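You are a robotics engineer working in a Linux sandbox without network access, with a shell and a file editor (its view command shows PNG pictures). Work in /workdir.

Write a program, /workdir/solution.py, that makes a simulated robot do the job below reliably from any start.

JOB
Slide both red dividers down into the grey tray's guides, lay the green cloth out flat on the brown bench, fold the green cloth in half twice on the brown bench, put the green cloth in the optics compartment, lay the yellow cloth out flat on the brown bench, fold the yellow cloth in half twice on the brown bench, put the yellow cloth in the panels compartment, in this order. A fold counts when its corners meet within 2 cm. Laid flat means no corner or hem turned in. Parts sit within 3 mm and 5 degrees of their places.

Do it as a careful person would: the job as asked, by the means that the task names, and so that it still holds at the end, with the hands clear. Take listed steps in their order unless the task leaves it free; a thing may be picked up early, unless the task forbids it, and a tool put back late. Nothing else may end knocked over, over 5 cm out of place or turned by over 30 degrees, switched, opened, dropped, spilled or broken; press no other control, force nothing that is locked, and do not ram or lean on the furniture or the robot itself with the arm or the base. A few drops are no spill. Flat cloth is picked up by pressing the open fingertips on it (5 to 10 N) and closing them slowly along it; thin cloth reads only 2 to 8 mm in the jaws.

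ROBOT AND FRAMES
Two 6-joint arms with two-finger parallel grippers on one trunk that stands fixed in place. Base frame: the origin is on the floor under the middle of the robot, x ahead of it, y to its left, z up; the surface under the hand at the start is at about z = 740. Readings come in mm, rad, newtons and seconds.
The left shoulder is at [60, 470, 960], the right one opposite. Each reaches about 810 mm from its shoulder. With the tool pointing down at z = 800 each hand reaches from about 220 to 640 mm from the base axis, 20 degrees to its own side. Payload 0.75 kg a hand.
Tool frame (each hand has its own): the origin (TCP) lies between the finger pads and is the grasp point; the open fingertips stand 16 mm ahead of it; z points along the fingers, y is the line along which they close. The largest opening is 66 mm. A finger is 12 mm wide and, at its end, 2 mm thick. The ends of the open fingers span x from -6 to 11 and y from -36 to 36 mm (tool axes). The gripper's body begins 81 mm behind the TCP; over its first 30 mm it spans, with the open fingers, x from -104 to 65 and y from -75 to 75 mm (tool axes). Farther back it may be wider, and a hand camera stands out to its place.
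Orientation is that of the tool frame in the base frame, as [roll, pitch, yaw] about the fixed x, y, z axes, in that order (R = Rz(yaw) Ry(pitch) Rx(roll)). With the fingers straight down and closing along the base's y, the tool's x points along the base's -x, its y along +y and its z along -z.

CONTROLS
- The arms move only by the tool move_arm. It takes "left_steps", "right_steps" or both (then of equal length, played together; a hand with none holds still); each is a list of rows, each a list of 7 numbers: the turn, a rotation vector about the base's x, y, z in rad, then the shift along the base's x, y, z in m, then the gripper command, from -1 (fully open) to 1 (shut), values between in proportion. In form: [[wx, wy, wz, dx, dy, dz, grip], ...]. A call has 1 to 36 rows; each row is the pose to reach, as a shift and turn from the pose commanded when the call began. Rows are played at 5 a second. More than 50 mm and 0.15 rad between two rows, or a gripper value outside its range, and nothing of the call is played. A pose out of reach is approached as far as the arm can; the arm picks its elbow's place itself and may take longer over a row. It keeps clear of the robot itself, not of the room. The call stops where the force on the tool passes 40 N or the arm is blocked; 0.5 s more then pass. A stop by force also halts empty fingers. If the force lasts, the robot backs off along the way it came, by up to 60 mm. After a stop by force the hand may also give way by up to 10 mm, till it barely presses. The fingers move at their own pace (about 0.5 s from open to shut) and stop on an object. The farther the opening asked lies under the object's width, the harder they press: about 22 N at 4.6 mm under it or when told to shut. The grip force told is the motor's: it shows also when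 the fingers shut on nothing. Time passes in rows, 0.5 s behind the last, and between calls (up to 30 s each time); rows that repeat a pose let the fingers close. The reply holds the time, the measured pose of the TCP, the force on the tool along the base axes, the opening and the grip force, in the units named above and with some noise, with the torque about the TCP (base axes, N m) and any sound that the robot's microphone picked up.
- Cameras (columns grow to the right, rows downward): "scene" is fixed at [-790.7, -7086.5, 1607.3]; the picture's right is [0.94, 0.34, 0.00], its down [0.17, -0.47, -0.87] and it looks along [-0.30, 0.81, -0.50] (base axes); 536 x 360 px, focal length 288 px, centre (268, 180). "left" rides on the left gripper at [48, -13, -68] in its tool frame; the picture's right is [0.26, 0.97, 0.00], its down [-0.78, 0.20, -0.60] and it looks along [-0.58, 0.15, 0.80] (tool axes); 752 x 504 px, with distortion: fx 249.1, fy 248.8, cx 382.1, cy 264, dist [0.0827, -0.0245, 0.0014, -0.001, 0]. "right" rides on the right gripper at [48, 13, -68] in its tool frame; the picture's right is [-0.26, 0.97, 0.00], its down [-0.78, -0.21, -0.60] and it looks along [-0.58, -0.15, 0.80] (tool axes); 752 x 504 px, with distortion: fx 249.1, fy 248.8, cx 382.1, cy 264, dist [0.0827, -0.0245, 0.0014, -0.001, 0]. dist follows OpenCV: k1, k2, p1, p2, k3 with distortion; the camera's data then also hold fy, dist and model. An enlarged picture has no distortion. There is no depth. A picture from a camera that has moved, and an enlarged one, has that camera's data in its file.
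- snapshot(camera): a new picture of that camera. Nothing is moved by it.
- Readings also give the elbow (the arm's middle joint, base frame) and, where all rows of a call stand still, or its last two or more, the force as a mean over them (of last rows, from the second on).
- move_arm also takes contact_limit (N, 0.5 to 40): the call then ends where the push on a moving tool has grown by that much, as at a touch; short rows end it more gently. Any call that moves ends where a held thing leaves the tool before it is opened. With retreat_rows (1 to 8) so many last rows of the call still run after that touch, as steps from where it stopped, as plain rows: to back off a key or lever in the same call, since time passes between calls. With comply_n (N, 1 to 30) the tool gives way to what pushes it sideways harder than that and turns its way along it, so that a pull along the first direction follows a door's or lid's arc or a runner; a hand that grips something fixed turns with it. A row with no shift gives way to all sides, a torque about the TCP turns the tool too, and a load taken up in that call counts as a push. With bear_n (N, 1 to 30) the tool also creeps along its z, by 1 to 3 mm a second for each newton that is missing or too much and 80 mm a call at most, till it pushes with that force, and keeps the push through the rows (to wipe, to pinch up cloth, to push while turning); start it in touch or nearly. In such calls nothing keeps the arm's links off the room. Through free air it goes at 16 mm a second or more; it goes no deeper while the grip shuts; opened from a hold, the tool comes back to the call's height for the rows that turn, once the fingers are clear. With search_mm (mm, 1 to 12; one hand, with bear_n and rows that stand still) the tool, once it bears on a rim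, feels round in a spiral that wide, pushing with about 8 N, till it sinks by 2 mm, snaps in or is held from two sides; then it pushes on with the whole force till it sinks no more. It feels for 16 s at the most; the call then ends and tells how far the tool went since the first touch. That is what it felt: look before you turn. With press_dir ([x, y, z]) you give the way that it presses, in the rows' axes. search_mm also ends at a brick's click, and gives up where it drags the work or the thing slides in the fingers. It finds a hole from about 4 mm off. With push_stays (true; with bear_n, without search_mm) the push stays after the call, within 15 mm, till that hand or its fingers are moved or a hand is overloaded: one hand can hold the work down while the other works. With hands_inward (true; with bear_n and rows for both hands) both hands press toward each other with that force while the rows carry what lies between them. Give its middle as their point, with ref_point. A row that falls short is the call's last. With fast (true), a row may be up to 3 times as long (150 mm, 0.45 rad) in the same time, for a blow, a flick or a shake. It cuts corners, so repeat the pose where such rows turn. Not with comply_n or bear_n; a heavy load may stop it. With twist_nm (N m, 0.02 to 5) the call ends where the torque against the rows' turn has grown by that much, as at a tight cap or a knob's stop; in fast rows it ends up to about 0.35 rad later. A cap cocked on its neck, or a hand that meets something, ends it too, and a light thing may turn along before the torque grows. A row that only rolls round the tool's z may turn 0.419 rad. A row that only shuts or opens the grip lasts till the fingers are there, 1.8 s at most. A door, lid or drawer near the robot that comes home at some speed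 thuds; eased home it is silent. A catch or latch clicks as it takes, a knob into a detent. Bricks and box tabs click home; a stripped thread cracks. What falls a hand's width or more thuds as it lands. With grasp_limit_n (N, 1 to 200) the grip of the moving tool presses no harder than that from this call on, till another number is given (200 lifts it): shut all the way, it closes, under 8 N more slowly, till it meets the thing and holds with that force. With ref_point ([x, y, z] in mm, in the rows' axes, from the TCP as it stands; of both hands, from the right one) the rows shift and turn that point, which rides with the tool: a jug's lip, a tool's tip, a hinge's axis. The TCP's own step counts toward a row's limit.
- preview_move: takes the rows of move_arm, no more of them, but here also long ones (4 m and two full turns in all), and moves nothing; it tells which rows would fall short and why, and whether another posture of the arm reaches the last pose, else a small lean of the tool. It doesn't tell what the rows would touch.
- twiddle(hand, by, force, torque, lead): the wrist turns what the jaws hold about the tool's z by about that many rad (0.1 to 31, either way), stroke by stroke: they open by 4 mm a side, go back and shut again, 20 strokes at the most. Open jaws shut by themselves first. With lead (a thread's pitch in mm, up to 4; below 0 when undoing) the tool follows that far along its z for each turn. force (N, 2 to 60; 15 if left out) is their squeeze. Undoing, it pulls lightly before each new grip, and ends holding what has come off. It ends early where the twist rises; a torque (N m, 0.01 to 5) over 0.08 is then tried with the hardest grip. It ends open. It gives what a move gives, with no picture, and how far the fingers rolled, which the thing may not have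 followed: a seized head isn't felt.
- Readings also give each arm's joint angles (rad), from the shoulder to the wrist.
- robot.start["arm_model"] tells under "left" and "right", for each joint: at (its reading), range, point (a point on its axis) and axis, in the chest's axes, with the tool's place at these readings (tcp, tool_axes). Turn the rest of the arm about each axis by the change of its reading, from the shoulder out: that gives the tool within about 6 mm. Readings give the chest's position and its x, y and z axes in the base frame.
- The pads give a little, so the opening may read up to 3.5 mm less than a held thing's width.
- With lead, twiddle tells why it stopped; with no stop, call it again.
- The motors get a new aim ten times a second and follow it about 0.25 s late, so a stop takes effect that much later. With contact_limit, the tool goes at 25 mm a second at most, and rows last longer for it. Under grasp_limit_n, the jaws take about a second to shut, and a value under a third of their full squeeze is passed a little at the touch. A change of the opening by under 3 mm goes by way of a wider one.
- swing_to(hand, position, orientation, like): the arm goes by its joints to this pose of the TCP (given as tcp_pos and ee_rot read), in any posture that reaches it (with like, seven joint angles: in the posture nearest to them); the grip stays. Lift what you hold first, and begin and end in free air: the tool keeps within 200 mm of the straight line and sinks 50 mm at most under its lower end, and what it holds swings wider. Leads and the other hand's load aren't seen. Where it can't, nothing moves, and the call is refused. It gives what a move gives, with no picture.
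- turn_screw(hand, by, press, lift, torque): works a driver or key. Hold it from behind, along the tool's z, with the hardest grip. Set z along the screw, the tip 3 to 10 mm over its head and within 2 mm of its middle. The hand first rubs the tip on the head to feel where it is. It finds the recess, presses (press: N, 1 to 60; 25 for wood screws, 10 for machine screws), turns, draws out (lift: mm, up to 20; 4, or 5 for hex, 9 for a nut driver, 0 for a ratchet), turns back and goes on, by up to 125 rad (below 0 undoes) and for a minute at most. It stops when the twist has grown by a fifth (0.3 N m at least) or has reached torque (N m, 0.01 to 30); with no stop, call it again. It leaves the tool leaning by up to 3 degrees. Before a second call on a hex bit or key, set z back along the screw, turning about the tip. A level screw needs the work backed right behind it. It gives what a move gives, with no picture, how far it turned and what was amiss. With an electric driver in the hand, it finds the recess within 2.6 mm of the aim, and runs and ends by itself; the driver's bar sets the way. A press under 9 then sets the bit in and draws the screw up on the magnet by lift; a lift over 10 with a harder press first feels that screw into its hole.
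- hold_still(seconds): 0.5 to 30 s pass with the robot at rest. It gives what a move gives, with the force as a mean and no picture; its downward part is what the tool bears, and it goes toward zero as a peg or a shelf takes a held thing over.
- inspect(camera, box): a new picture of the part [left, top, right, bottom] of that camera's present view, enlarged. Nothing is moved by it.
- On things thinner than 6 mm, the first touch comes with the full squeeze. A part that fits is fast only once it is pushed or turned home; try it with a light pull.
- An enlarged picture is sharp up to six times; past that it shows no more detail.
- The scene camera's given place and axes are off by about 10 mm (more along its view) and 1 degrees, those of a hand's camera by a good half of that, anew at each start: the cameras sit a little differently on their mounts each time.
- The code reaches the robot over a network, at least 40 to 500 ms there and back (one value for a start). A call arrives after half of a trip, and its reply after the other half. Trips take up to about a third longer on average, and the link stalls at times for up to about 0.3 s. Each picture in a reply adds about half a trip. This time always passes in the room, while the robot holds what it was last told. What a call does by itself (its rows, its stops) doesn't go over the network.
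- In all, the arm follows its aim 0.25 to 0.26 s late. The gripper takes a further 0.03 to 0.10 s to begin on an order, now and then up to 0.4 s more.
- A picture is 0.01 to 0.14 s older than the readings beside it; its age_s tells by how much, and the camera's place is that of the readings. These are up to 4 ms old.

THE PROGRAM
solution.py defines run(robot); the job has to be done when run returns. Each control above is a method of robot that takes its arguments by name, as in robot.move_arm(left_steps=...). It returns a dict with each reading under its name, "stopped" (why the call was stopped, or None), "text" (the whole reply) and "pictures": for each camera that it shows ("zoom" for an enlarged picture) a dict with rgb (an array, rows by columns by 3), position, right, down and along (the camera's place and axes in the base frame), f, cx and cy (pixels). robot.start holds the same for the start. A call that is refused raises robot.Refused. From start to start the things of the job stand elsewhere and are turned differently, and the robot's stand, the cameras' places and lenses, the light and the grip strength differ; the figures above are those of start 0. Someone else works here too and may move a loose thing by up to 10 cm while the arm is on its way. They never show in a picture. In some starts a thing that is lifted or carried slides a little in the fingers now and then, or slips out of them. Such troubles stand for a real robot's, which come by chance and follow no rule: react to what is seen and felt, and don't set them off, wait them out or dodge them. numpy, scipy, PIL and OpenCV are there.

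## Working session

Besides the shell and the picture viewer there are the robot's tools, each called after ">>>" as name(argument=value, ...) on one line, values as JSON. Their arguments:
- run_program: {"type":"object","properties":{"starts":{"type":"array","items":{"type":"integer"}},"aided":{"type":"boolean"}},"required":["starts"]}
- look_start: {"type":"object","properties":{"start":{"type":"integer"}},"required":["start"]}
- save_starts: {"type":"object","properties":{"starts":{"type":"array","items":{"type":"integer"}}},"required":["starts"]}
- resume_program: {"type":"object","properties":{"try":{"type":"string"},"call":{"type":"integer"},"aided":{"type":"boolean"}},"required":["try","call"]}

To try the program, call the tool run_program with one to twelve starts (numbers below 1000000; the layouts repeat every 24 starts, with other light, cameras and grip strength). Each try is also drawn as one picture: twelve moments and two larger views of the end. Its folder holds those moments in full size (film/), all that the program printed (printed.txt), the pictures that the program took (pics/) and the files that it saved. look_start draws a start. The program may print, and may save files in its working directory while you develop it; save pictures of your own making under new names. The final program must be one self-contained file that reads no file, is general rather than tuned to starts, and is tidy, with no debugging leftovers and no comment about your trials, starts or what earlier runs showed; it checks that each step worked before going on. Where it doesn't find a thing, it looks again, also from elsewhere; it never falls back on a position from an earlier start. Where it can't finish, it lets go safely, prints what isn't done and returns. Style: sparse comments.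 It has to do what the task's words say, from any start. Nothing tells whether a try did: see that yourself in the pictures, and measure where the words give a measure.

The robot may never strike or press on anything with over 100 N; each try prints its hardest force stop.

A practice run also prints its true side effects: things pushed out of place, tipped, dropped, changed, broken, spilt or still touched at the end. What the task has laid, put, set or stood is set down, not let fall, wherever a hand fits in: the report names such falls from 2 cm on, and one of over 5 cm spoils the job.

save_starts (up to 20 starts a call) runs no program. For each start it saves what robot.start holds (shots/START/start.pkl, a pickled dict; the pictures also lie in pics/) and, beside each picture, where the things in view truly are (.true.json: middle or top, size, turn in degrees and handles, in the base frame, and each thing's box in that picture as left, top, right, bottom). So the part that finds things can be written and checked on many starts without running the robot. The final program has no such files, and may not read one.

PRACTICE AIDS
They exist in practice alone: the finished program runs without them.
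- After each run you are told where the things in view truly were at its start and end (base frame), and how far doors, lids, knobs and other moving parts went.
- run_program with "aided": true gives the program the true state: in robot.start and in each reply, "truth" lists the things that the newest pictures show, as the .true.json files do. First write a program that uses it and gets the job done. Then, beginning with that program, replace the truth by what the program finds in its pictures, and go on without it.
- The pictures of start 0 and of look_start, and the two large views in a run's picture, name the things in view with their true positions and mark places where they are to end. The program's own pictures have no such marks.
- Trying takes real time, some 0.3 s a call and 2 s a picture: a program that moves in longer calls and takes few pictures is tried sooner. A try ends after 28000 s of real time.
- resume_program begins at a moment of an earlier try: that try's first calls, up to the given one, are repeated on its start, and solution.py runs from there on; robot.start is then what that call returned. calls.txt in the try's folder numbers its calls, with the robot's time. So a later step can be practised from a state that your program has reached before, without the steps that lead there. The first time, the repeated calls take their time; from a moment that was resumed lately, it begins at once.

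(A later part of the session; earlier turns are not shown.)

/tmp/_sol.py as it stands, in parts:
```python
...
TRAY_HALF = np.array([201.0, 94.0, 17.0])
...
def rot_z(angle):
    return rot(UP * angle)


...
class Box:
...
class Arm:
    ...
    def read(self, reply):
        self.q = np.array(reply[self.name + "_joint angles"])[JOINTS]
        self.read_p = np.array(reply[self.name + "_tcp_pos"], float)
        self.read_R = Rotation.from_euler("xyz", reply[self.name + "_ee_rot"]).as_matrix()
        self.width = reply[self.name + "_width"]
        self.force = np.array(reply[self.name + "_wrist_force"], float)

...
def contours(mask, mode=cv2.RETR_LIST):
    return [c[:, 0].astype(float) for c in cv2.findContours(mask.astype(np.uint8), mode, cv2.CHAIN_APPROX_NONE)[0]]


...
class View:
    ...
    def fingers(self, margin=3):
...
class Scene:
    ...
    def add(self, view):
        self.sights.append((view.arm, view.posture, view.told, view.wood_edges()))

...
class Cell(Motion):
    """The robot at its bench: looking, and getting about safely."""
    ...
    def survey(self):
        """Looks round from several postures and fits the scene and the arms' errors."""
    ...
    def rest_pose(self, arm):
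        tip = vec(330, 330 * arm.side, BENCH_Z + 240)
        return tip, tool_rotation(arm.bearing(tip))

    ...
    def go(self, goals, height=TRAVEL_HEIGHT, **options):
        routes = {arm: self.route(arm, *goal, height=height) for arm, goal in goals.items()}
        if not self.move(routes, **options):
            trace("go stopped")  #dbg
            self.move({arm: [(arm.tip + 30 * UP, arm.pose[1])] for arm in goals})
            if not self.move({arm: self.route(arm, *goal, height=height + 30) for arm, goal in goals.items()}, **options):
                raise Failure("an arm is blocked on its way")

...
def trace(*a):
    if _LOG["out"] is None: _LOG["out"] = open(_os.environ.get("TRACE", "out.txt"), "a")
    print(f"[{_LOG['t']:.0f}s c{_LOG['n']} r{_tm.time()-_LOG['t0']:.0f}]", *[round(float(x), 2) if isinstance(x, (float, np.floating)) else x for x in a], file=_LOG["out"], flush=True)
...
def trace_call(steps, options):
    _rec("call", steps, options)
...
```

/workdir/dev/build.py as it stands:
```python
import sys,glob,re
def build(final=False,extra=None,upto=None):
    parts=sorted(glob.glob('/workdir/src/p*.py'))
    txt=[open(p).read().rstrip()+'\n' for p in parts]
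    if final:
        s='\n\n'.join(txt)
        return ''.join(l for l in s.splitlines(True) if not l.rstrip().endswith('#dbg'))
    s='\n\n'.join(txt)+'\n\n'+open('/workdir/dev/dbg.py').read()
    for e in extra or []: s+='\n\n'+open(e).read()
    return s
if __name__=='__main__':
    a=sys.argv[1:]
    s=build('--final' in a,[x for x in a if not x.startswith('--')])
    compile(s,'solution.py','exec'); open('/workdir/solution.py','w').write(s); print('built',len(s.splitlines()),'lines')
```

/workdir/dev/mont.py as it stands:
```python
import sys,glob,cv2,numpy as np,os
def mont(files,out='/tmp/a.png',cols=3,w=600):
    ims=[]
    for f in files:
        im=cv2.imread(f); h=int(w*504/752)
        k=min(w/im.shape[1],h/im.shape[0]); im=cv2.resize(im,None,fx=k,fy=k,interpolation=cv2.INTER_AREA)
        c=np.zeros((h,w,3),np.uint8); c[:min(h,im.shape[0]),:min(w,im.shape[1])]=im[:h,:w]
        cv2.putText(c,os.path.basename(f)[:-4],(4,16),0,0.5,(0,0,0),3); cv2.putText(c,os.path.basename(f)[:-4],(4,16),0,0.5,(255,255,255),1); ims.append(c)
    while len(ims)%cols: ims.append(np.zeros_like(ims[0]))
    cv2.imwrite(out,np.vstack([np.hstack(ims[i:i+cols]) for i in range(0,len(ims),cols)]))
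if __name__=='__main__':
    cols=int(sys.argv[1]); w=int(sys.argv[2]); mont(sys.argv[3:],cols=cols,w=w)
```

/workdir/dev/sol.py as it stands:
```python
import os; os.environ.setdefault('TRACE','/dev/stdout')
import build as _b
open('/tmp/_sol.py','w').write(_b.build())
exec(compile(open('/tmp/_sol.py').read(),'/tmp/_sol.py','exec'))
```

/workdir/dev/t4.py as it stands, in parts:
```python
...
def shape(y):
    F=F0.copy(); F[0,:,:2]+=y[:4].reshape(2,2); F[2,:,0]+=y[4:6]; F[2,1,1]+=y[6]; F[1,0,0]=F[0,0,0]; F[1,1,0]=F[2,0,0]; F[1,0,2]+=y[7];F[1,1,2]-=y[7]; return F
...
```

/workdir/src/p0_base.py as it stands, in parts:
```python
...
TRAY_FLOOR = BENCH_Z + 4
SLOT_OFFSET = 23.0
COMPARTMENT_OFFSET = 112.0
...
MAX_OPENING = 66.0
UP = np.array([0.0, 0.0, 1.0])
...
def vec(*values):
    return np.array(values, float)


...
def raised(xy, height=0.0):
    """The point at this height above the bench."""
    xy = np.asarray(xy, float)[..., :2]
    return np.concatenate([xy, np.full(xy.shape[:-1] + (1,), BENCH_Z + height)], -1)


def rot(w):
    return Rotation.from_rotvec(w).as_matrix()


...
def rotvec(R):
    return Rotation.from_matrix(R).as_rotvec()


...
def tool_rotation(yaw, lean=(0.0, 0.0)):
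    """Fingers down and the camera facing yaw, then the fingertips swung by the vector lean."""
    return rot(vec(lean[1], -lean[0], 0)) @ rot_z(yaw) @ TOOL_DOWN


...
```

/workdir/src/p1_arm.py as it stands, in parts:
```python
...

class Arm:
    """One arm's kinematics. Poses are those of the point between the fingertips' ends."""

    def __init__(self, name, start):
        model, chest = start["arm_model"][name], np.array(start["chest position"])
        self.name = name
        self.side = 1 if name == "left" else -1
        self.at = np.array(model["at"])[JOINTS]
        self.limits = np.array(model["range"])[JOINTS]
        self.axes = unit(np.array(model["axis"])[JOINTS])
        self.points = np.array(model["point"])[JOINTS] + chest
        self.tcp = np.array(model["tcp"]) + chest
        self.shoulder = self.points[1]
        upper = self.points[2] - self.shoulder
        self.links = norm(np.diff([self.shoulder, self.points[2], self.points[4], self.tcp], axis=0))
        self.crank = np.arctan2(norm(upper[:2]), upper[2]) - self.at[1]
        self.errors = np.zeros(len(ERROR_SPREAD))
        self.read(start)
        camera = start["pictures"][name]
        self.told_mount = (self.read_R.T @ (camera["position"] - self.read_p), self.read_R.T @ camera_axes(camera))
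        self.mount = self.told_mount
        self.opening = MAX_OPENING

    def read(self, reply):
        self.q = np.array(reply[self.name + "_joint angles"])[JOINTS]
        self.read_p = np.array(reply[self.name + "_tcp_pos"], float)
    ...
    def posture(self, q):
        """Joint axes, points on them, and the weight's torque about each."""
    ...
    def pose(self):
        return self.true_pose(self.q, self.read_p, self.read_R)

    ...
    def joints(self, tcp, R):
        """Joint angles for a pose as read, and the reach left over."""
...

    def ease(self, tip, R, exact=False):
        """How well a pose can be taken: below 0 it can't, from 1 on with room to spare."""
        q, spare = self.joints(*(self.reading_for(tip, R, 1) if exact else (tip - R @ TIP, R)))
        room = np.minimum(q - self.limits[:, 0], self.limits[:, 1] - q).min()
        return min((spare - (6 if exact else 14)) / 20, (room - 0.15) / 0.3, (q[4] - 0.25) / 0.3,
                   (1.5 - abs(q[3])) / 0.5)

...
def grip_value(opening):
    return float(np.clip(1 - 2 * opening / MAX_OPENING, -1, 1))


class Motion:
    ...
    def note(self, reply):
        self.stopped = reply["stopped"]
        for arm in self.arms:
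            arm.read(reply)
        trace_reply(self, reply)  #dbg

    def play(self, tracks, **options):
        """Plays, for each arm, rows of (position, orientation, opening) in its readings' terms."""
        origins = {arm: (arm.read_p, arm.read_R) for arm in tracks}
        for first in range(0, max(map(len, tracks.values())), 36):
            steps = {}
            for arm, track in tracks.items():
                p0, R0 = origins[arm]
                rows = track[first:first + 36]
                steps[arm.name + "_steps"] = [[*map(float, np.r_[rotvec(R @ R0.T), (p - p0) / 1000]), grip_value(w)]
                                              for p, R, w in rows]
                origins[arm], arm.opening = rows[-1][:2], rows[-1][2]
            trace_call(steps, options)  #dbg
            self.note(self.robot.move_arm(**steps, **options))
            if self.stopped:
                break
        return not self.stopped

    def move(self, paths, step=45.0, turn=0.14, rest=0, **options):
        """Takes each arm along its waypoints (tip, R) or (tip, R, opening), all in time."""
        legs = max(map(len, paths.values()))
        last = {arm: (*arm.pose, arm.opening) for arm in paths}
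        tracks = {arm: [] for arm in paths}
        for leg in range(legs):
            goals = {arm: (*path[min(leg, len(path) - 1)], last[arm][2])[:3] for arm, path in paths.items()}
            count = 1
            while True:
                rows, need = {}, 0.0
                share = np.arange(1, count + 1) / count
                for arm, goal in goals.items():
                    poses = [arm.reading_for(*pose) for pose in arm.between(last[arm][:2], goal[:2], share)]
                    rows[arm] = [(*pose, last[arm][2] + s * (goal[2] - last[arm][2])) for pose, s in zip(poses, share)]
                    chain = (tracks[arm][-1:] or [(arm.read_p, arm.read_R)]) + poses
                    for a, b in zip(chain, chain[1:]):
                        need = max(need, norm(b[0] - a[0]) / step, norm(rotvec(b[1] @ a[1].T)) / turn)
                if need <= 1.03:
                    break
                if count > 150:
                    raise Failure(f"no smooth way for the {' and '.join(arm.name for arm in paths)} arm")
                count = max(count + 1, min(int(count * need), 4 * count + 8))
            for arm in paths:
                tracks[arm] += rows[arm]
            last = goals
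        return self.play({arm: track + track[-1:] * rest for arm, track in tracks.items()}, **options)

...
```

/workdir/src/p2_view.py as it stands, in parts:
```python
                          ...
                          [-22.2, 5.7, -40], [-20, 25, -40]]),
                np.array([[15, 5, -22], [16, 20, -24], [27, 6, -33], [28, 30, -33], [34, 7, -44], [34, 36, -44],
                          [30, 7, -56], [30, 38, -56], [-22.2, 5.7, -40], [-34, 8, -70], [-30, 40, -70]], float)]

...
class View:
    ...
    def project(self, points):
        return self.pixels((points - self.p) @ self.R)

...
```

```bash
cd /workdir && ls runs/008_start0/pics | tail -8 && python3 dev/mont.py 2 1500 runs/008_start0/pics/0{19,20,21}_right.png runs/008_start2/pics/019_right.png
```

```text
031_right.json
031_right.png
035_right.json
035_right.png
038_right.json
038_right.png
040_right.json
040_right.png[ WARN:0@0.008] global loadsave.cpp:275 findDecoder imread_('runs/008_start0/pics/019_right.png'): can't open/read file: check file path/integrity
Traceback (most recent call last):
  File "/workdir/dev/mont.py", line 12, in <module>
    cols=int(sys.argv[1]); w=int(sys.argv[2]); mont(sys.argv[3:],cols=cols,w=w)
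                                               ~~~~^^^^^^^^^^^^^^^^^^^^^^^^^^^^
  File "/workdir/dev/mont.py", line 6, in mont
    k=min(w/im.shape[1],h/im.shape[0]); im=cv2.resize(im,None,fx=k,fy=k,interpolation=cv2.INTER_AREA)
            ^^^^^^^^
AttributeError: 'NoneType' object has no attribute 'shape'
```

```bash
cd /workdir && cat dev/mont.py; ls runs/008_start2/pics/*.png | tail -4; python3 dev/mont.py 2 752 runs/008_start0/pics/0{35,38,40}_right.png runs/008_start2/pics/035_right.png
```

```text
import sys,glob,cv2,numpy as np,os
def mont(files,out='/tmp/a.png',cols=3,w=600):
    ims=[]
    for f in files:
        im=cv2.imread(f); h=int(w*504/752)
        k=min(w/im.shape[1],h/im.shape[0]); im=cv2.resize(im,None,fx=k,fy=k,interpolation=cv2.INTER_AREA)
        c=np.zeros((h,w,3),np.uint8); c[:min(h,im.shape[0]),:min(w,im.shape[1])]=im[:h,:w]
        cv2.putText(c,os.path.basename(f)[:-4],(4,16),0,0.5,(0,0,0),3); cv2.putText(c,os.path.basename(f)[:-4],(4,16),0,0.5,(255,255,255),1); ims.append(c)
    while len(ims)%cols: ims.append(np.zeros_like(ims[0]))
    cv2.imwrite(out,np.vstack([np.hstack(ims[i:i+cols]) for i in range(0,len(ims),cols)]))
if __name__=='__main__':
    cols=int(sys.argv[1]); w=int(sys.argv[2]); mont(sys.argv[3:],cols=cols,w=w)
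runs/008_start2/pics/033_right.png
runs/008_start2/pics/037_right.png
runs/008_start2/pics/040_right.png
runs/008_start2/pics/042_right.png[ WARN:0@0.085] global loadsave.cpp:275 findDecoder imread_('runs/008_start2/pics/035_right.png'): can't open/read file: check file path/integrity
Traceback (most recent call last):
  File "/workdir/dev/mont.py", line 12, in <module>
    cols=int(sys.argv[1]); w=int(sys.argv[2]); mont(sys.argv[3:],cols=cols,w=w)
                                               ~~~~^^^^^^^^^^^^^^^^^^^^^^^^^^^^
  File "/workdir/dev/mont.py", line 6, in mont
    k=min(w/im.shape[1],h/im.shape[0]); im=cv2.resize(im,None,fx=k,fy=k,interpolation=cv2.INTER_AREA)
            ^^^^^^^^
AttributeError: 'NoneType' object has no attribute 'shape'
```

View /tmp/a.png

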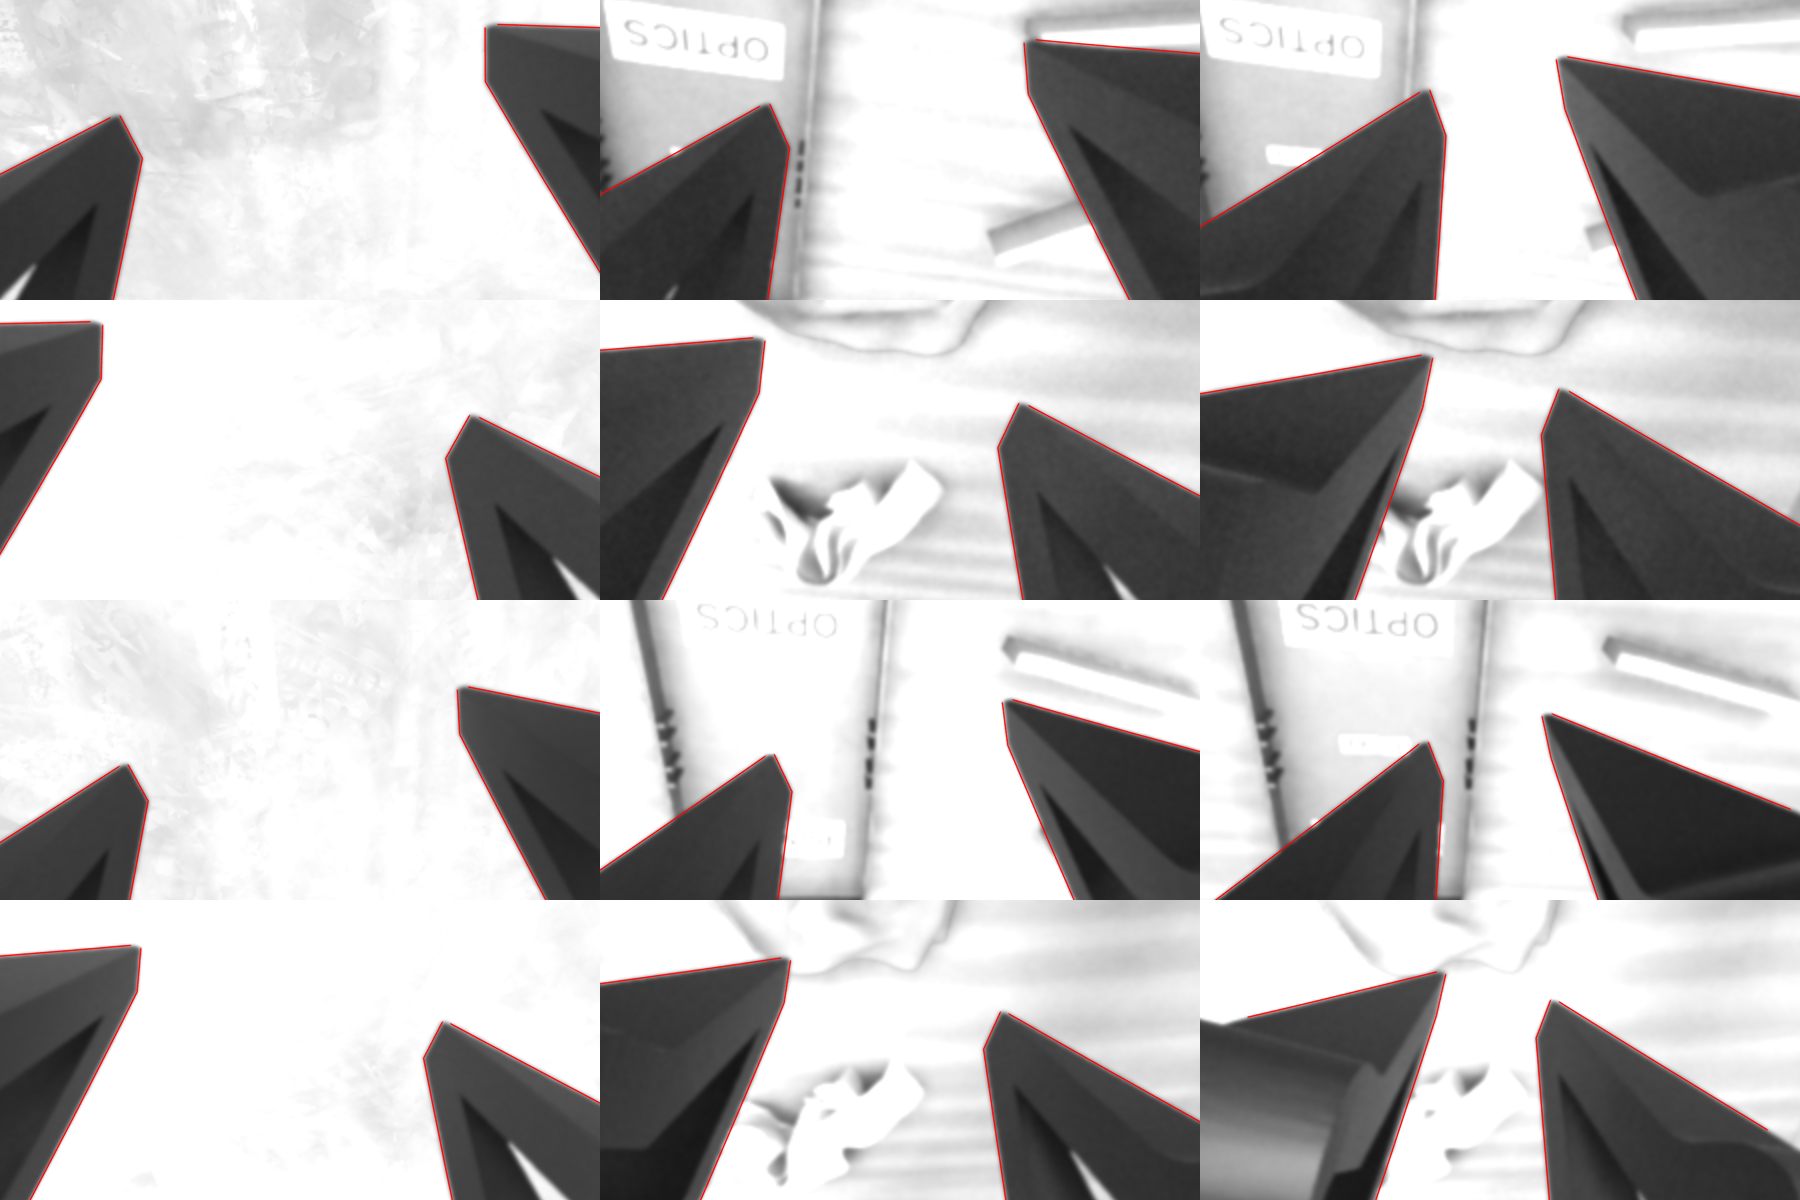

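```bash
cd /workdir/dev && ls ../runs/008_start0/pics/*.png | xargs -n1 basename | tr '\n' ' ' && cat > rec.py <<'E'
import pickle, glob, os, numpy as np, cv2
def load(d):
    f=open(f'/workdir/runs/{d}/rec.pkl','rb'); R=[]
    while True:
        try: R.append(pickle.load(f))
        except EOFError: break
    return R
def start(n): return pickle.load(open(f'/workdir/shots/{n%24}/start.pkl','rb'))
def views(d,G):
    """recorded views as View objects; G = globals of sol"""
    st=int(d.split('start')[1]); S=start(st)
    V=[r for r in load(d) if r[0]=='view']
    P=[p for p in sorted(glob.glob(f'/workdir/runs/{d}/pics/*.png'),key=lambda p:int(os.path.basename(p).split('_')[0])) if int(os.path.basename(p).split('_')[0])>0 and 'scene' not in os.path.basename(p)]
    if len(P)!=len(V): print('pics',len(P),'views',len(V))
    out=[]
    for r,p in zip(V,P[-len(V):] if len(P)>len(V) else P):
        v=G['View'].__new__(G['View']); a=G['Arm'](r[3],S); a.mount=r[4]['mount']; a.q=r[4]['q']
        v.arm=a; v.file=p; v.id=r[1]; v.tag=r[2]; v.truth=r[5]
        for k,x in r[4].items(): setattr(v,k,x)
        v.rgb=cv2.imread(p)[...,::-1].copy(); out.append(v)
    return out
def tile(ims,cols,w=None,out='/tmp/a.png'):
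    if w: ims=[cv2.resize(i,(w,int(w*i.shape[0]/i.shape[1])),interpolation=cv2.INTER_AREA) for i in ims]
    H=max(i.shape[0] for i in ims); W=max(i.shape[1] for i in ims)
    ims=[np.pad(i,((0,H-i.shape[0]),(0,W-i.shape[1]),(0,0))) for i in ims]
    while len(ims)%cols: ims.append(np.zeros_like(ims[0]))
    cv2.imwrite(out,np.vstack([np.hstack(ims[i:i+cols]) for i in range(0,len(ims),cols)]))
E
cat > t7.py <<'E'
import os; os.environ['TRACE']='/tmp/tr.txt'
from sol import *
from rec import *
V=views('008_start0',globals())[-3:]+views('008_start2',globals())[-3:]
ims=[]
for v in V:
    im=v.rgb[...,::-1].copy(); m=v.fingers(1)
    cv2.drawContours(im,[c.astype(np.int32) for c in contours(m)],-1,(0,0,255),1); ims.append(im)
tile(ims,3,660)
E
python3 t7.py
```

```text
000_left.png 000_right.png 000_scene.png 002_left.png 003_right.png 005_left.png 006_right.png 009_left.png 010_right.png 012_left.png 013_right.png 016_left.png 017_right.png 019_left.png 020_right.png 023_left.png 024_right.png 027_left.png 028_right.png 030_left.png 031_right.png 035_right.png 038_right.png 040_right.png 
```

View /tmp/a.png

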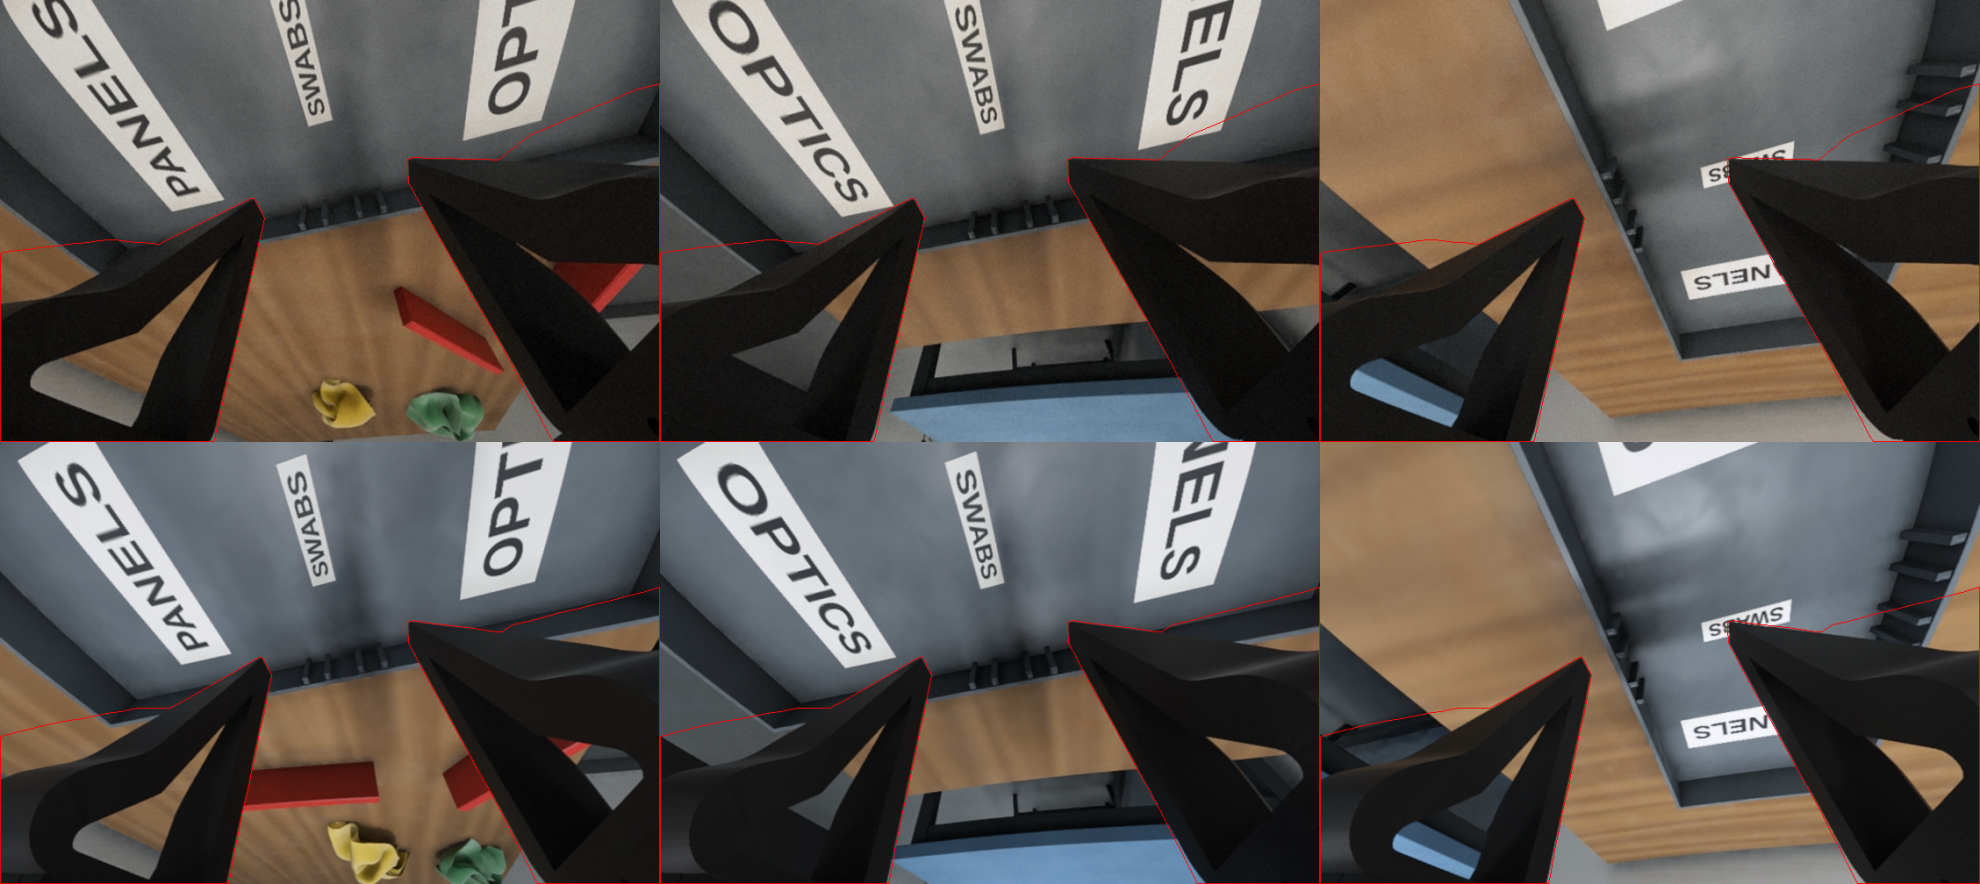

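```bash
cd /workdir/dev && python3 - <<'E'
import re
s=open('/workdir/src/p2_view.py').read()
s=s.replace("[27, 6, -33], [28, 30, -33], [34, 7, -44], [34, 36, -44],\n                          [30, 7, -56], [30, 38, -56],","[21, 6, -33], [21, 28, -33], [26, 7, -44], [26, 36, -44],\n                          [26, 7, -56], [26, 38, -56],")
open('/workdir/src/p2_view.py','w').write(s)
E
grep scene ../runs/008_start2/out.txt; cat > t7.py <<'E'
import os; os.environ['TRACE']='/tmp/tr.txt'
from sol import *
from rec import *
import re
ims=[]
for d in ('008_start2','008_start0'):
  line=[l for l in open(f'/workdir/runs/{d}/out.txt') if 'scene' in l][0]
  c=np.array(re.findall(r'\[([^\]]*)\]',line)[3].split(),float); yaw=float(line.split(']')[4].split()[0])
  T=Box(c,rot_z(yaw),TRAY_HALF)
  for v,side in zip(views(d,globals())[-3:],(1,-1,1)):
    k=6; im=cv2.resize(np.clip(v.rgb[...,::-1]*2.0,0,255).astype(np.uint8),None,fx=k,fy=k,interpolation=cv2.INTER_CUBIC)
    P=lambda pts:(v.project(T.centre+np.array(pts,float)@T.R.T)+.5)*k-.5
    for x in (-32,-16+0,16,32):
        for dx in (-2,2):
            px=P([[x+dx,side*91,17],[x+dx,side*83,17],[x+dx,side*83,-13]]); cv2.polylines(im,[np.rint(px).astype(np.int32)],False,(0,0,255),1)
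    for y in (91,94): cv2.polylines(im,[np.rint(P([[x,side*y,17] for x in range(-60,61,5)])).astype(np.int32)],False,(0,255,0),1)
    cx,cy=P([[0,side*87,5]])[0].astype(int); im=np.pad(im,((600,600),(600,600),(0,0)))
    ims.append(im[cy+600-420:cy+600+420,cx+600-420:cx+600+420])
tile(ims,3,660)
E
python3 t7.py
```

```text
[34s c27 r44] scene [595.63  98.9  725.  ] [599.88 349.27  15.  ] 1.57 [ 487.43 -211.    757.  ] -0.0 px 0.08 0.94
```

View /tmp/a.png

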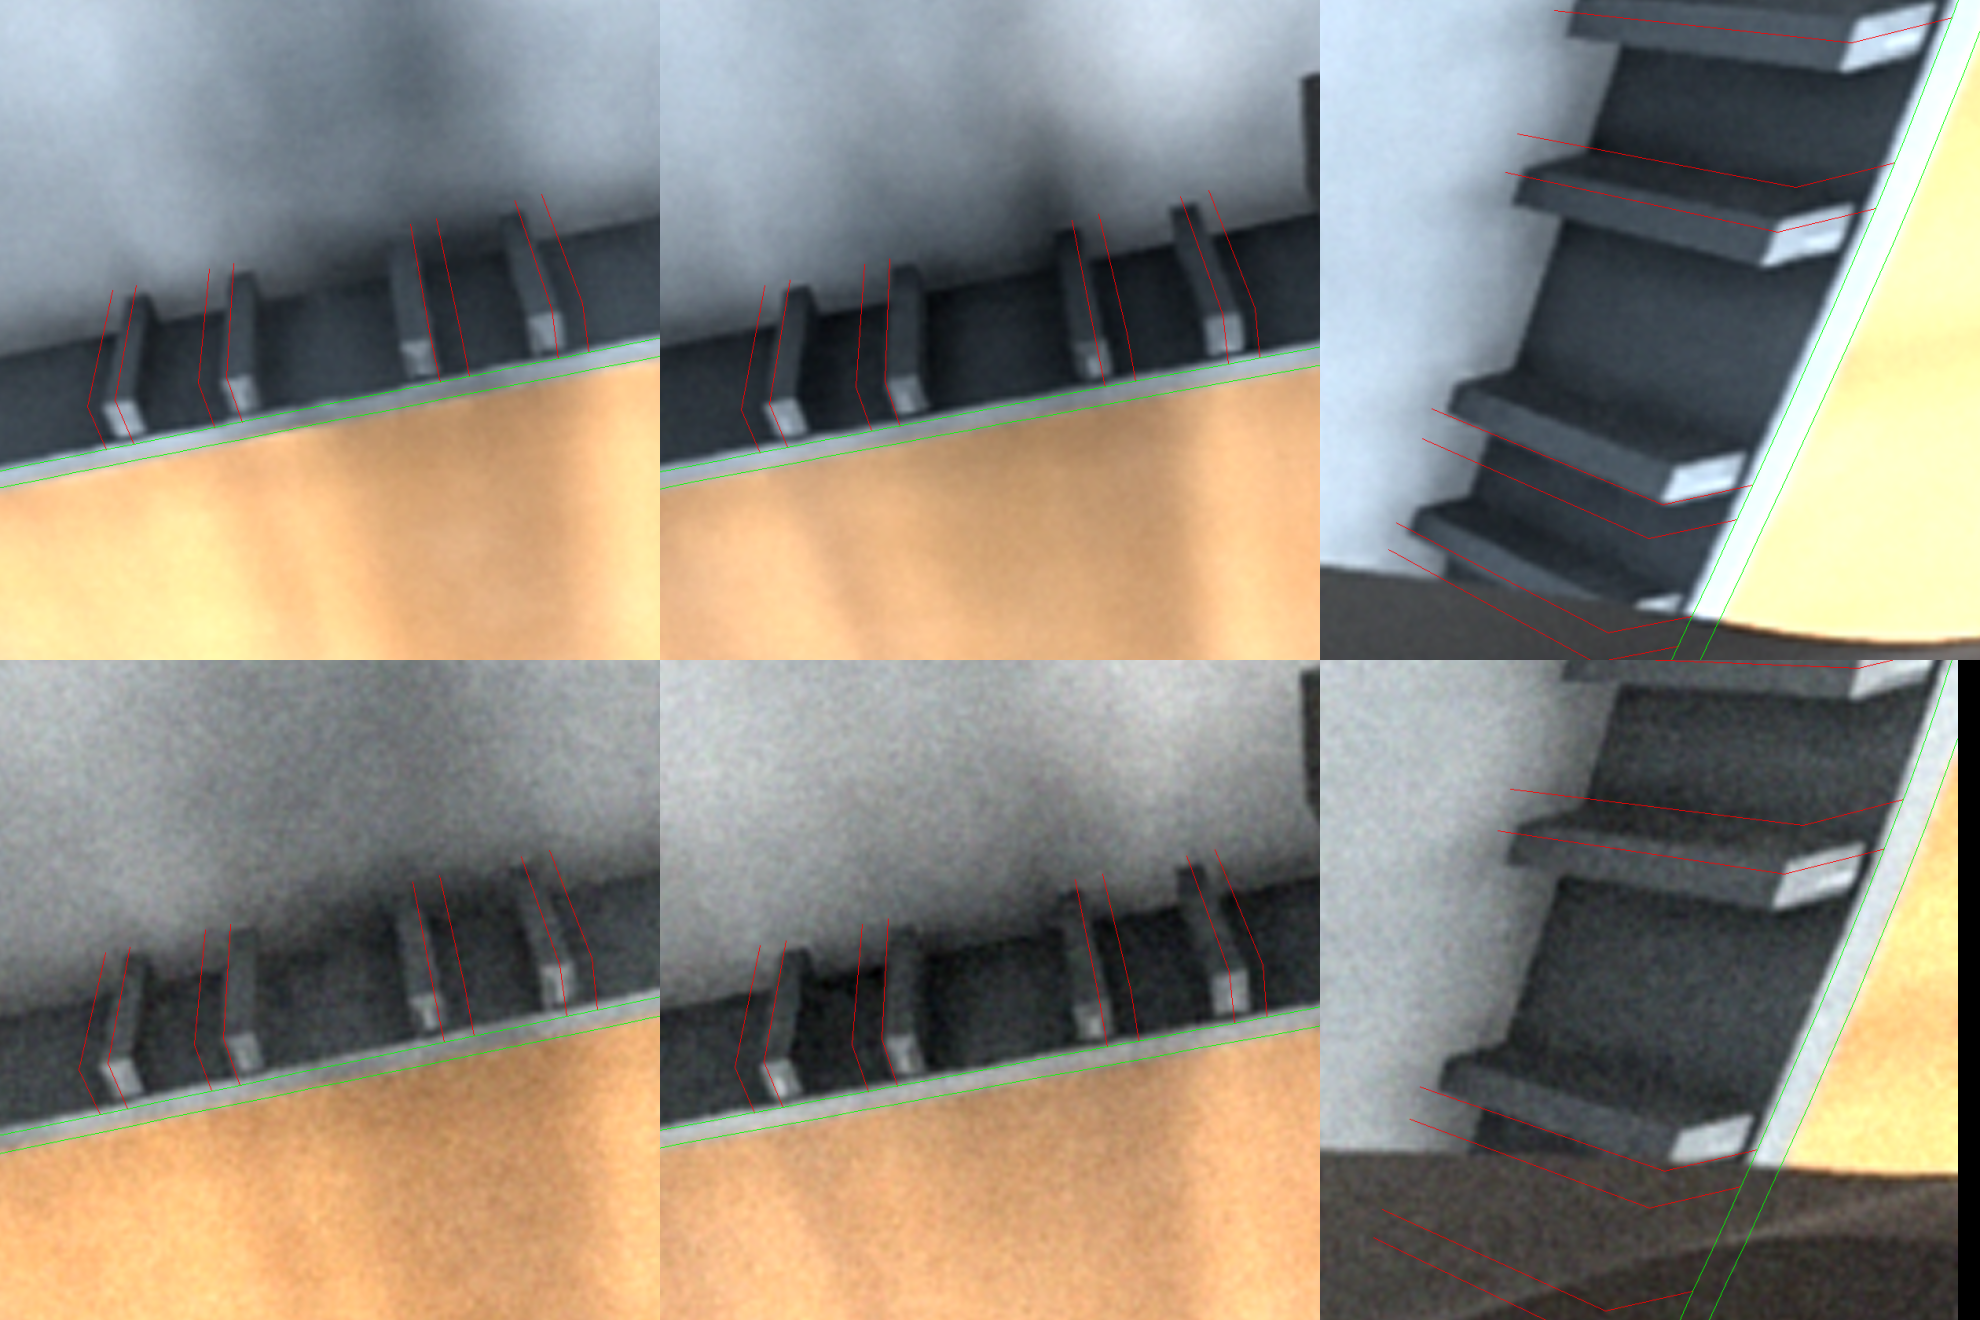

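```bash
cd /workdir && python3 - <<'E'
import json,glob
for s in (0,2,5):
  seen=set()
  for f in sorted(glob.glob(f'shots/{s}/**/*.true.json',recursive=True)):
    d=json.load(open(f))
    for t in (d if isinstance(d,list) else d.get('things',d)):
        k=json.dumps({a:b for a,b in t.items() if a!='box'})
        if k not in seen and any(w in t['name'] for w in ('tray','divider','compart','cloth','guide','slot')): seen.add(k); print(s,k[:420])
E
```

```text
0 {"name": "divider", "centre": [439.0, 32.0, 762.0], "size": [179.0, 12.0, 44.0], "yaw": -54.0, "tilt": 0, "foot_top_z": [740.0, 784.0]}
0 {"name": "divider", "centre": [332.0, -16.0, 762.0], "size": [179.0, 12.0, 44.0], "yaw": 86.0, "tilt": 0, "foot_top_z": [740.0, 784.0]}
0 {"name": "green cloth", "centre": [424.0, 390.0, 760.0], "corners": [[363.0, 345.0, 754.0], [472.0, 311.0, 743.0], [512.0, 434.0, 744.0], [399.0, 474.0, 743.0]], "top_z": 794.0, "own_corners": [[414.0, 370.0, 741.0], [377.0, 331.0, 744.0], [416.0, 279.0, 756.0], [491.0, 452.0, 741.0]], "lies_open": 0.3}
0 {"name": "yellow cloth", "centre": [626.0, 289.0, 758.0], "corners": [[574.0, 374.0, 743.0], [645.0, 192.0, 741.0], [685.0, 252.0, 747.0], [618.0, 392.0, 741.0]], "top_z": 795.0, "own_corners": [[574.0, 374.0, 743.0], [599.0, 297.0, 741.0], [616.0, 204.0, 741.0], [611.0, 346.0, 760.0]], "lies_open": 0.22}
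0 {"name": "panels compartment", "top": [639.0, -260.0, 744.0], "size": [176.0, 166.0], "yaw": -90.0}
0 {"name": "cloth tray", "centre": [527.0, -260.0, 757.0], "size": [188.0, 402.0, 34.0], "yaw": -90.0, "tilt": 0, "foot_top_z": [740.0, 774.0]}
2 {"name": "divider", "centre": [332.0, 27.0, 762.0], "size": [179.0, 12.0, 44.0], "yaw": -128.0, "tilt": 0, "foot_top_z": [740.0, 784.0]}
2 {"name": "divider", "centre": [565.0, 40.0, 762.0], "size": [179.0, 12.0, 44.0], "yaw": 172.0, "tilt": 0, "foot_top_z": [740.0, 784.0]}
2 {"name": "green cloth", "centre": [329.0, 439.0, 757.0], "corners": [[275.0, 494.0, 748.0], [338.0, 326.0, 742.0], [373.0, 356.0, 758.0], [394.0, 522.0, 742.0]], "top_z": 786.0, "own_corners": [[324.0, 431.0, 740.0], [302.0, 369.0, 769.0], [338.0, 326.0, 742.0], [394.0, 522.0, 742.0]], "lies_open": 0.29}
2 {"name": "optics compartment", "top": [365.0, -210.0, 744.0], "size": [176.0, 166.0], "yaw": -90.0}
2 {"name": "yellow cloth", "centre": [524.0, 314.0, 759.0], "corners": [[449.0, 371.0, 745.0], [581.0, 208.0, 744.0], [589.0, 303.0, 756.0], [479.0, 406.0, 741.0]], "top_z": 795.0, "own_corners": [[449.0, 371.0, 745.0], [516.0, 328.0, 740.0], [550.0, 214.0, 741.0], [478.0, 325.0, 759.0]], "lies_open": 0.24}
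2 {"name": "panels compartment", "top": [589.0, -210.0, 744.0], "size": [176.0, 166.0], "yaw": -90.0}
5 {"name": "divider", "centre": [350.0, -11.0, 762.0], "size": [179.0, 12.0, 44.0], "yaw": 100.0, "tilt": 0, "foot_top_z": [740.0, 784.0]}
5 {"name": "divider", "centre": [544.0, 9.0, 762.0], "size": [179.0, 12.0, 44.0], "yaw": -57.0, "tilt": 0, "foot_top_z": [740.0, 784.0]}
5 {"name": "green cloth", "centre": [362.0, 260.0, 754.0], "corners": [[316.0, 347.0, 745.0], [324.0, 197.0, 754.0], [380.0, 164.0, 775.0], [419.0, 329.0, 745.0]], "top_z": 781.0, "own_corners": [[398.0, 247.0, 741.0], [339.0, 186.0, 745.0], [367.0, 155.0, 776.0], [389.0, 316.0, 741.0]], "lies_open": 0.25}
5 {"name": "optics compartment", "top": [415.0, -360.0, 744.0], "size": [176.0, 166.0], "yaw": -90.0}
5 {"name": "yellow cloth", "centre": [605.0, 224.0, 762.0], "corners": [[532.0, 294.0, 741.0], [565.0, 153.0, 756.0], [662.0, 143.0, 745.0], [565.0, 326.0, 741.0]], "top_z": 806.0, "own_corners": [[532.0, 294.0, 741.0], [577.0, 220.0, 741.0], [592.0, 141.0, 741.0], [662.0, 143.0, 745.0]], "lies_open": 0.21}
5 {"name": "cloth tray", "centre": [527.0, -360.0, 757.0], "size": [188.0, 402.0, 34.0], "yaw": -90.0, "tilt": 0, "foot_top_z": [740.0, 774.0]}
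```

```bash
cd /workdir && python3 - <<'E'
s=open('src/p0_base.py').read()
s=s.replace("SLOT_OFFSET = 23.0","SLOT_OFFSET = 20.7")
open('src/p0_base.py','w').write(s)
s=open('src/p1_arm.py').read()
s=s.replace('''

class Arm:''','''
# How far a joint trails its command by friction, and sinks under the arm's weight.
DEAD_BAND = vec(3.5, 8.5, 6.5, 1, 2, 4) / 1000
SAG = vec(0, 7, 5.5, 0, 3, 0) / 1000


class Arm:''',1)
s=s.replace('''        self.opening = MAX_OPENING

    def read(''','''        self.opening = MAX_OPENING
        self.lead = np.zeros(6)

    def read(''')
s=s.replace('''    def ease(self''','''    def commands(self, poses):
        """What to command, from the present pose on, for the soft joints to follow these poses."""
        last, aims = None, []
        for p, R in [(self.read_p, self.read_R)] + poses:
            q = self.joints(p, R)[0]
            if last is not None:
                self.lead = np.clip(self.lead + 8 * (q - last), -DEAD_BAND, DEAD_BAND)
            axes, points, torque = self.posture(q)
            turns = axes * (self.lead - SAG * torque)[:, None]
            aims.append((p + np.cross(turns, p - points).sum(0), rot(turns.sum(0)) @ R))
            last = q
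        return aims

    def ease(self''')
a=s.index('    def play(self'); b=s.index('    def move(self')
s=s[:a]+'''    def play(self, tracks, **options):
        """Plays, for each arm, rows of (position, orientation, opening) in its readings' terms."""
        aims = {arm: arm.commands([row[:2] for row in track]) for arm, track in tracks.items()}
        for first in range(0, max(map(len, tracks.values())), 36):
            steps = {}
            for arm, track in tracks.items():
                (p0, R0), *poses = aims[arm][first:first + 37]
                openings = [row[2] for row in track[first:first + 36]]
                steps[arm.name + "_steps"] = [[*map(float, np.r_[rotvec(R @ R0.T), (p - p0) / 1000]), grip_value(w)]
                                              for (p, R), w in zip(poses, openings)]
                arm.opening = openings[-1]
            trace_call(steps, options)  #dbg
            self.note(self.robot.move_arm(**steps, **options))
            if self.stopped:
                for arm in tracks:
                    arm.lead = np.zeros(6)
                break
        return not self.stopped

'''+s[b:]
s=s.replace("step=45.0, turn=0.14","step=35.0, turn=0.125")
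open('src/p1_arm.py','w').write(s)
E
cat > dev/x2.py <<'E'
def run(robot):
    c=Cell(robot); views=c.survey()
    T=c.scene.tray; r=c.right
    c.go({c.left:c.rest_pose(c.left)})
    rng=np.random.default_rng(1)
    for k in range(8):
        yaw=1.57*(1 if k<4 else -1)
        p=raised(T.centre+[rng.uniform(-30,30),rng.uniform(-60,60),0],rng.uniform(60,90)); R=tool_rotation(yaw)
        c.go({r:(p,R)},height=130)
        e=[np.r_[r.tip-p,np.degrees(rotvec(r.pose[1]@R.T))]]
        for i in range(4):
            c.move({r:[(p,R)]}); e.append(np.r_[r.tip-p,np.degrees(rotvec(r.pose[1]@R.T))])
        p=p-8*UP; c.move({r:[(p,R)]},step=4); e.append(np.r_[r.tip-p,np.degrees(rotvec(r.pose[1]@R.T))])
        trace('\n',np.round(np.array(e),1))
E
python3 dev/build.py dev/x2.py
```

```text
built 919 lines
```

>>> run_program(starts=[0,2,16], aided=true)

```text
start 0: the program ran to its end; ended at 89 s after 76 calls; force stops 0; side effects: none; picture: runs/009_start0/film.png
truly, at the start (base frame, mm): divider middle [439.0, 32.0, 762.0], turned -54.0 degrees; divider middle [332.0, -16.0, 762.0], turned 86.0 degrees; green cloth middle [424.0, 390.0, 760.0], its own corners [[414.0, 370.0, 741.0], [377.0, 331.0, 744.0], [416.0, 279.0, 756.0], [491.0, 452.0, 741.0]], 30% lying open; brown bench top [635.0, 50.0, 740.0], turned -90.0 degrees; yellow cloth middle [626.0, 289.0, 758.0], its own corners [[574.0, 374.0, 743.0], [599.0, 297.0, 741.0], [616.0, 204.0, 741.0], [611.0, 346.0, 760.0]], 22% lying open; panels compartment top [639.0, -260.0, 744.0], turned -90.0 degrees; cloth tray middle [527.0, -260.0, 757.0], turned -90.0 degrees
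truly, at the end (base frame, mm): divider middle [439.0, 32.0, 762.0], turned -54.0 degrees; divider middle [332.0, -16.0, 762.0], turned 86.0 degrees; green cloth middle [424.0, 390.0, 760.0], its own corners [[414.0, 370.0, 741.0], [377.0, 331.0, 744.0], [416.0, 279.0, 756.0], [491.0, 452.0, 741.0]], 30% lying open; brown bench top [635.0, 50.0, 740.0], turned -90.0 degrees; optics compartment top [415.0, -260.0, 744.0], turned -90.0 degrees; yellow cloth middle [626.0, 289.0, 758.0], its own corners [[574.0, 374.0, 743.0], [599.0, 297.0, 741.0], [616.0, 204.0, 741.0], [611.0, 346.0, 760.0]], 22% lying open; panels compartment top [639.0, -260.0, 744.0], turned -90.0 degrees; cloth tray middle [527.0, -260.0, 757.0], turned -90.0 degrees

start 2: the program ran to its end; ended at 98 s after 76 calls; force stops 0; side effects: none; picture: runs/009_start2/film.png
truly, at the start (base frame, mm): divider middle [332.0, 27.0, 762.0], turned -128.0 degrees; divider middle [565.0, 40.0, 762.0], turned 172.0 degrees; green cloth middle [329.0, 439.0, 757.0], its own corners [[324.0, 431.0, 740.0], [302.0, 369.0, 769.0], [338.0, 326.0, 742.0], [394.0, 522.0, 742.0]], 29% lying open; brown bench top [585.0, 100.0, 740.0], turned -90.0 degrees; optics compartment top [365.0, -210.0, 744.0], turned -90.0 degrees; yellow cloth middle [524.0, 314.0, 759.0], its own corners [[449.0, 371.0, 745.0], [516.0, 328.0, 740.0], [550.0, 214.0, 741.0], [478.0, 325.0, 759.0]], 24% lying open; panels compartment top [589.0, -210.0, 744.0], turned -90.0 degrees
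truly, at the end (base frame, mm): divider middle [332.0, 27.0, 762.0], turned -128.0 degrees; divider middle [565.0, 40.0, 762.0], turned 172.0 degrees; green cloth middle [329.0, 439.0, 757.0], its own corners [[324.0, 431.0, 740.0], [302.0, 369.0, 769.0], [338.0, 326.0, 742.0], [394.0, 522.0, 742.0]], 29% lying open; brown bench top [585.0, 100.0, 740.0], turned -90.0 degrees; optics compartment top [365.0, -210.0, 744.0], turned -90.0 degrees; yellow cloth middle [524.0, 314.0, 759.0], its own corners [[449.0, 371.0, 745.0], [516.0, 328.0, 740.0], [550.0, 214.0, 741.0], [478.0, 325.0, 759.0]], 24% lying open; panels compartment top [589.0, -210.0, 744.0], turned -90.0 degrees; cloth tray middle [477.0, -210.0, 757.0], turned -90.0 degrees

start 16: the program ran to its end; ended at 112 s after 76 calls; force stops 0; side effects: none; picture: runs/009_start16/film.png
truly, at the start (base frame, mm): divider middle [413.0, -40.0, 762.0], turned 82.0 degrees; divider middle [647.0, 96.0, 762.0], turned 143.0 degrees; green cloth middle [377.0, 423.0, 758.0], its own corners [[397.0, 409.0, 741.0], [362.0, 348.0, 743.0], [385.0, 439.0, 793.0], [414.0, 539.0, 742.0]], 27% lying open; brown bench top [635.0, 50.0, 740.0], turned -90.0 degrees; optics compartment top [415.0, -260.0, 744.0], turned -90.0 degrees; yellow cloth middle [596.0, 260.0, 755.0], its own corners [[640.0, 383.0, 741.0], [594.0, 282.0, 741.0], [565.0, 177.0, 741.0], [554.0, 314.0, 758.0]], 32% lying open; panels compartment top [639.0, -260.0, 744.0], turned -90.0 degrees; cloth tray middle [527.0, -260.0, 757.0], turned -90.0 degrees
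truly, at the end (base frame, mm): divider middle [413.0, -40.0, 762.0], turned 82.0 degrees; divider middle [647.0, 96.0, 762.0], turned 143.0 degrees; green cloth middle [377.0, 423.0, 758.0], its own corners [[397.0, 409.0, 741.0], [362.0, 348.0, 743.0], [385.0, 439.0, 793.0], [414.0, 539.0, 742.0]], 27% lying open; brown bench top [635.0, 50.0, 740.0], turned -90.0 degrees; optics compartment top [415.0, -260.0, 744.0], turned -90.0 degrees; yellow cloth middle [596.0, 260.0, 755.0], its own corners [[640.0, 383.0, 741.0], [594.0, 282.0, 741.0], [565.0, 177.0, 741.0], [554.0, 314.0, 758.0]], 32% lying open; panels compartment top [639.0, -260.0, 744.0], turned -90.0 degrees; cloth tray middle [527.0, -260.0, 757.0], turned -90.0 degrees
```

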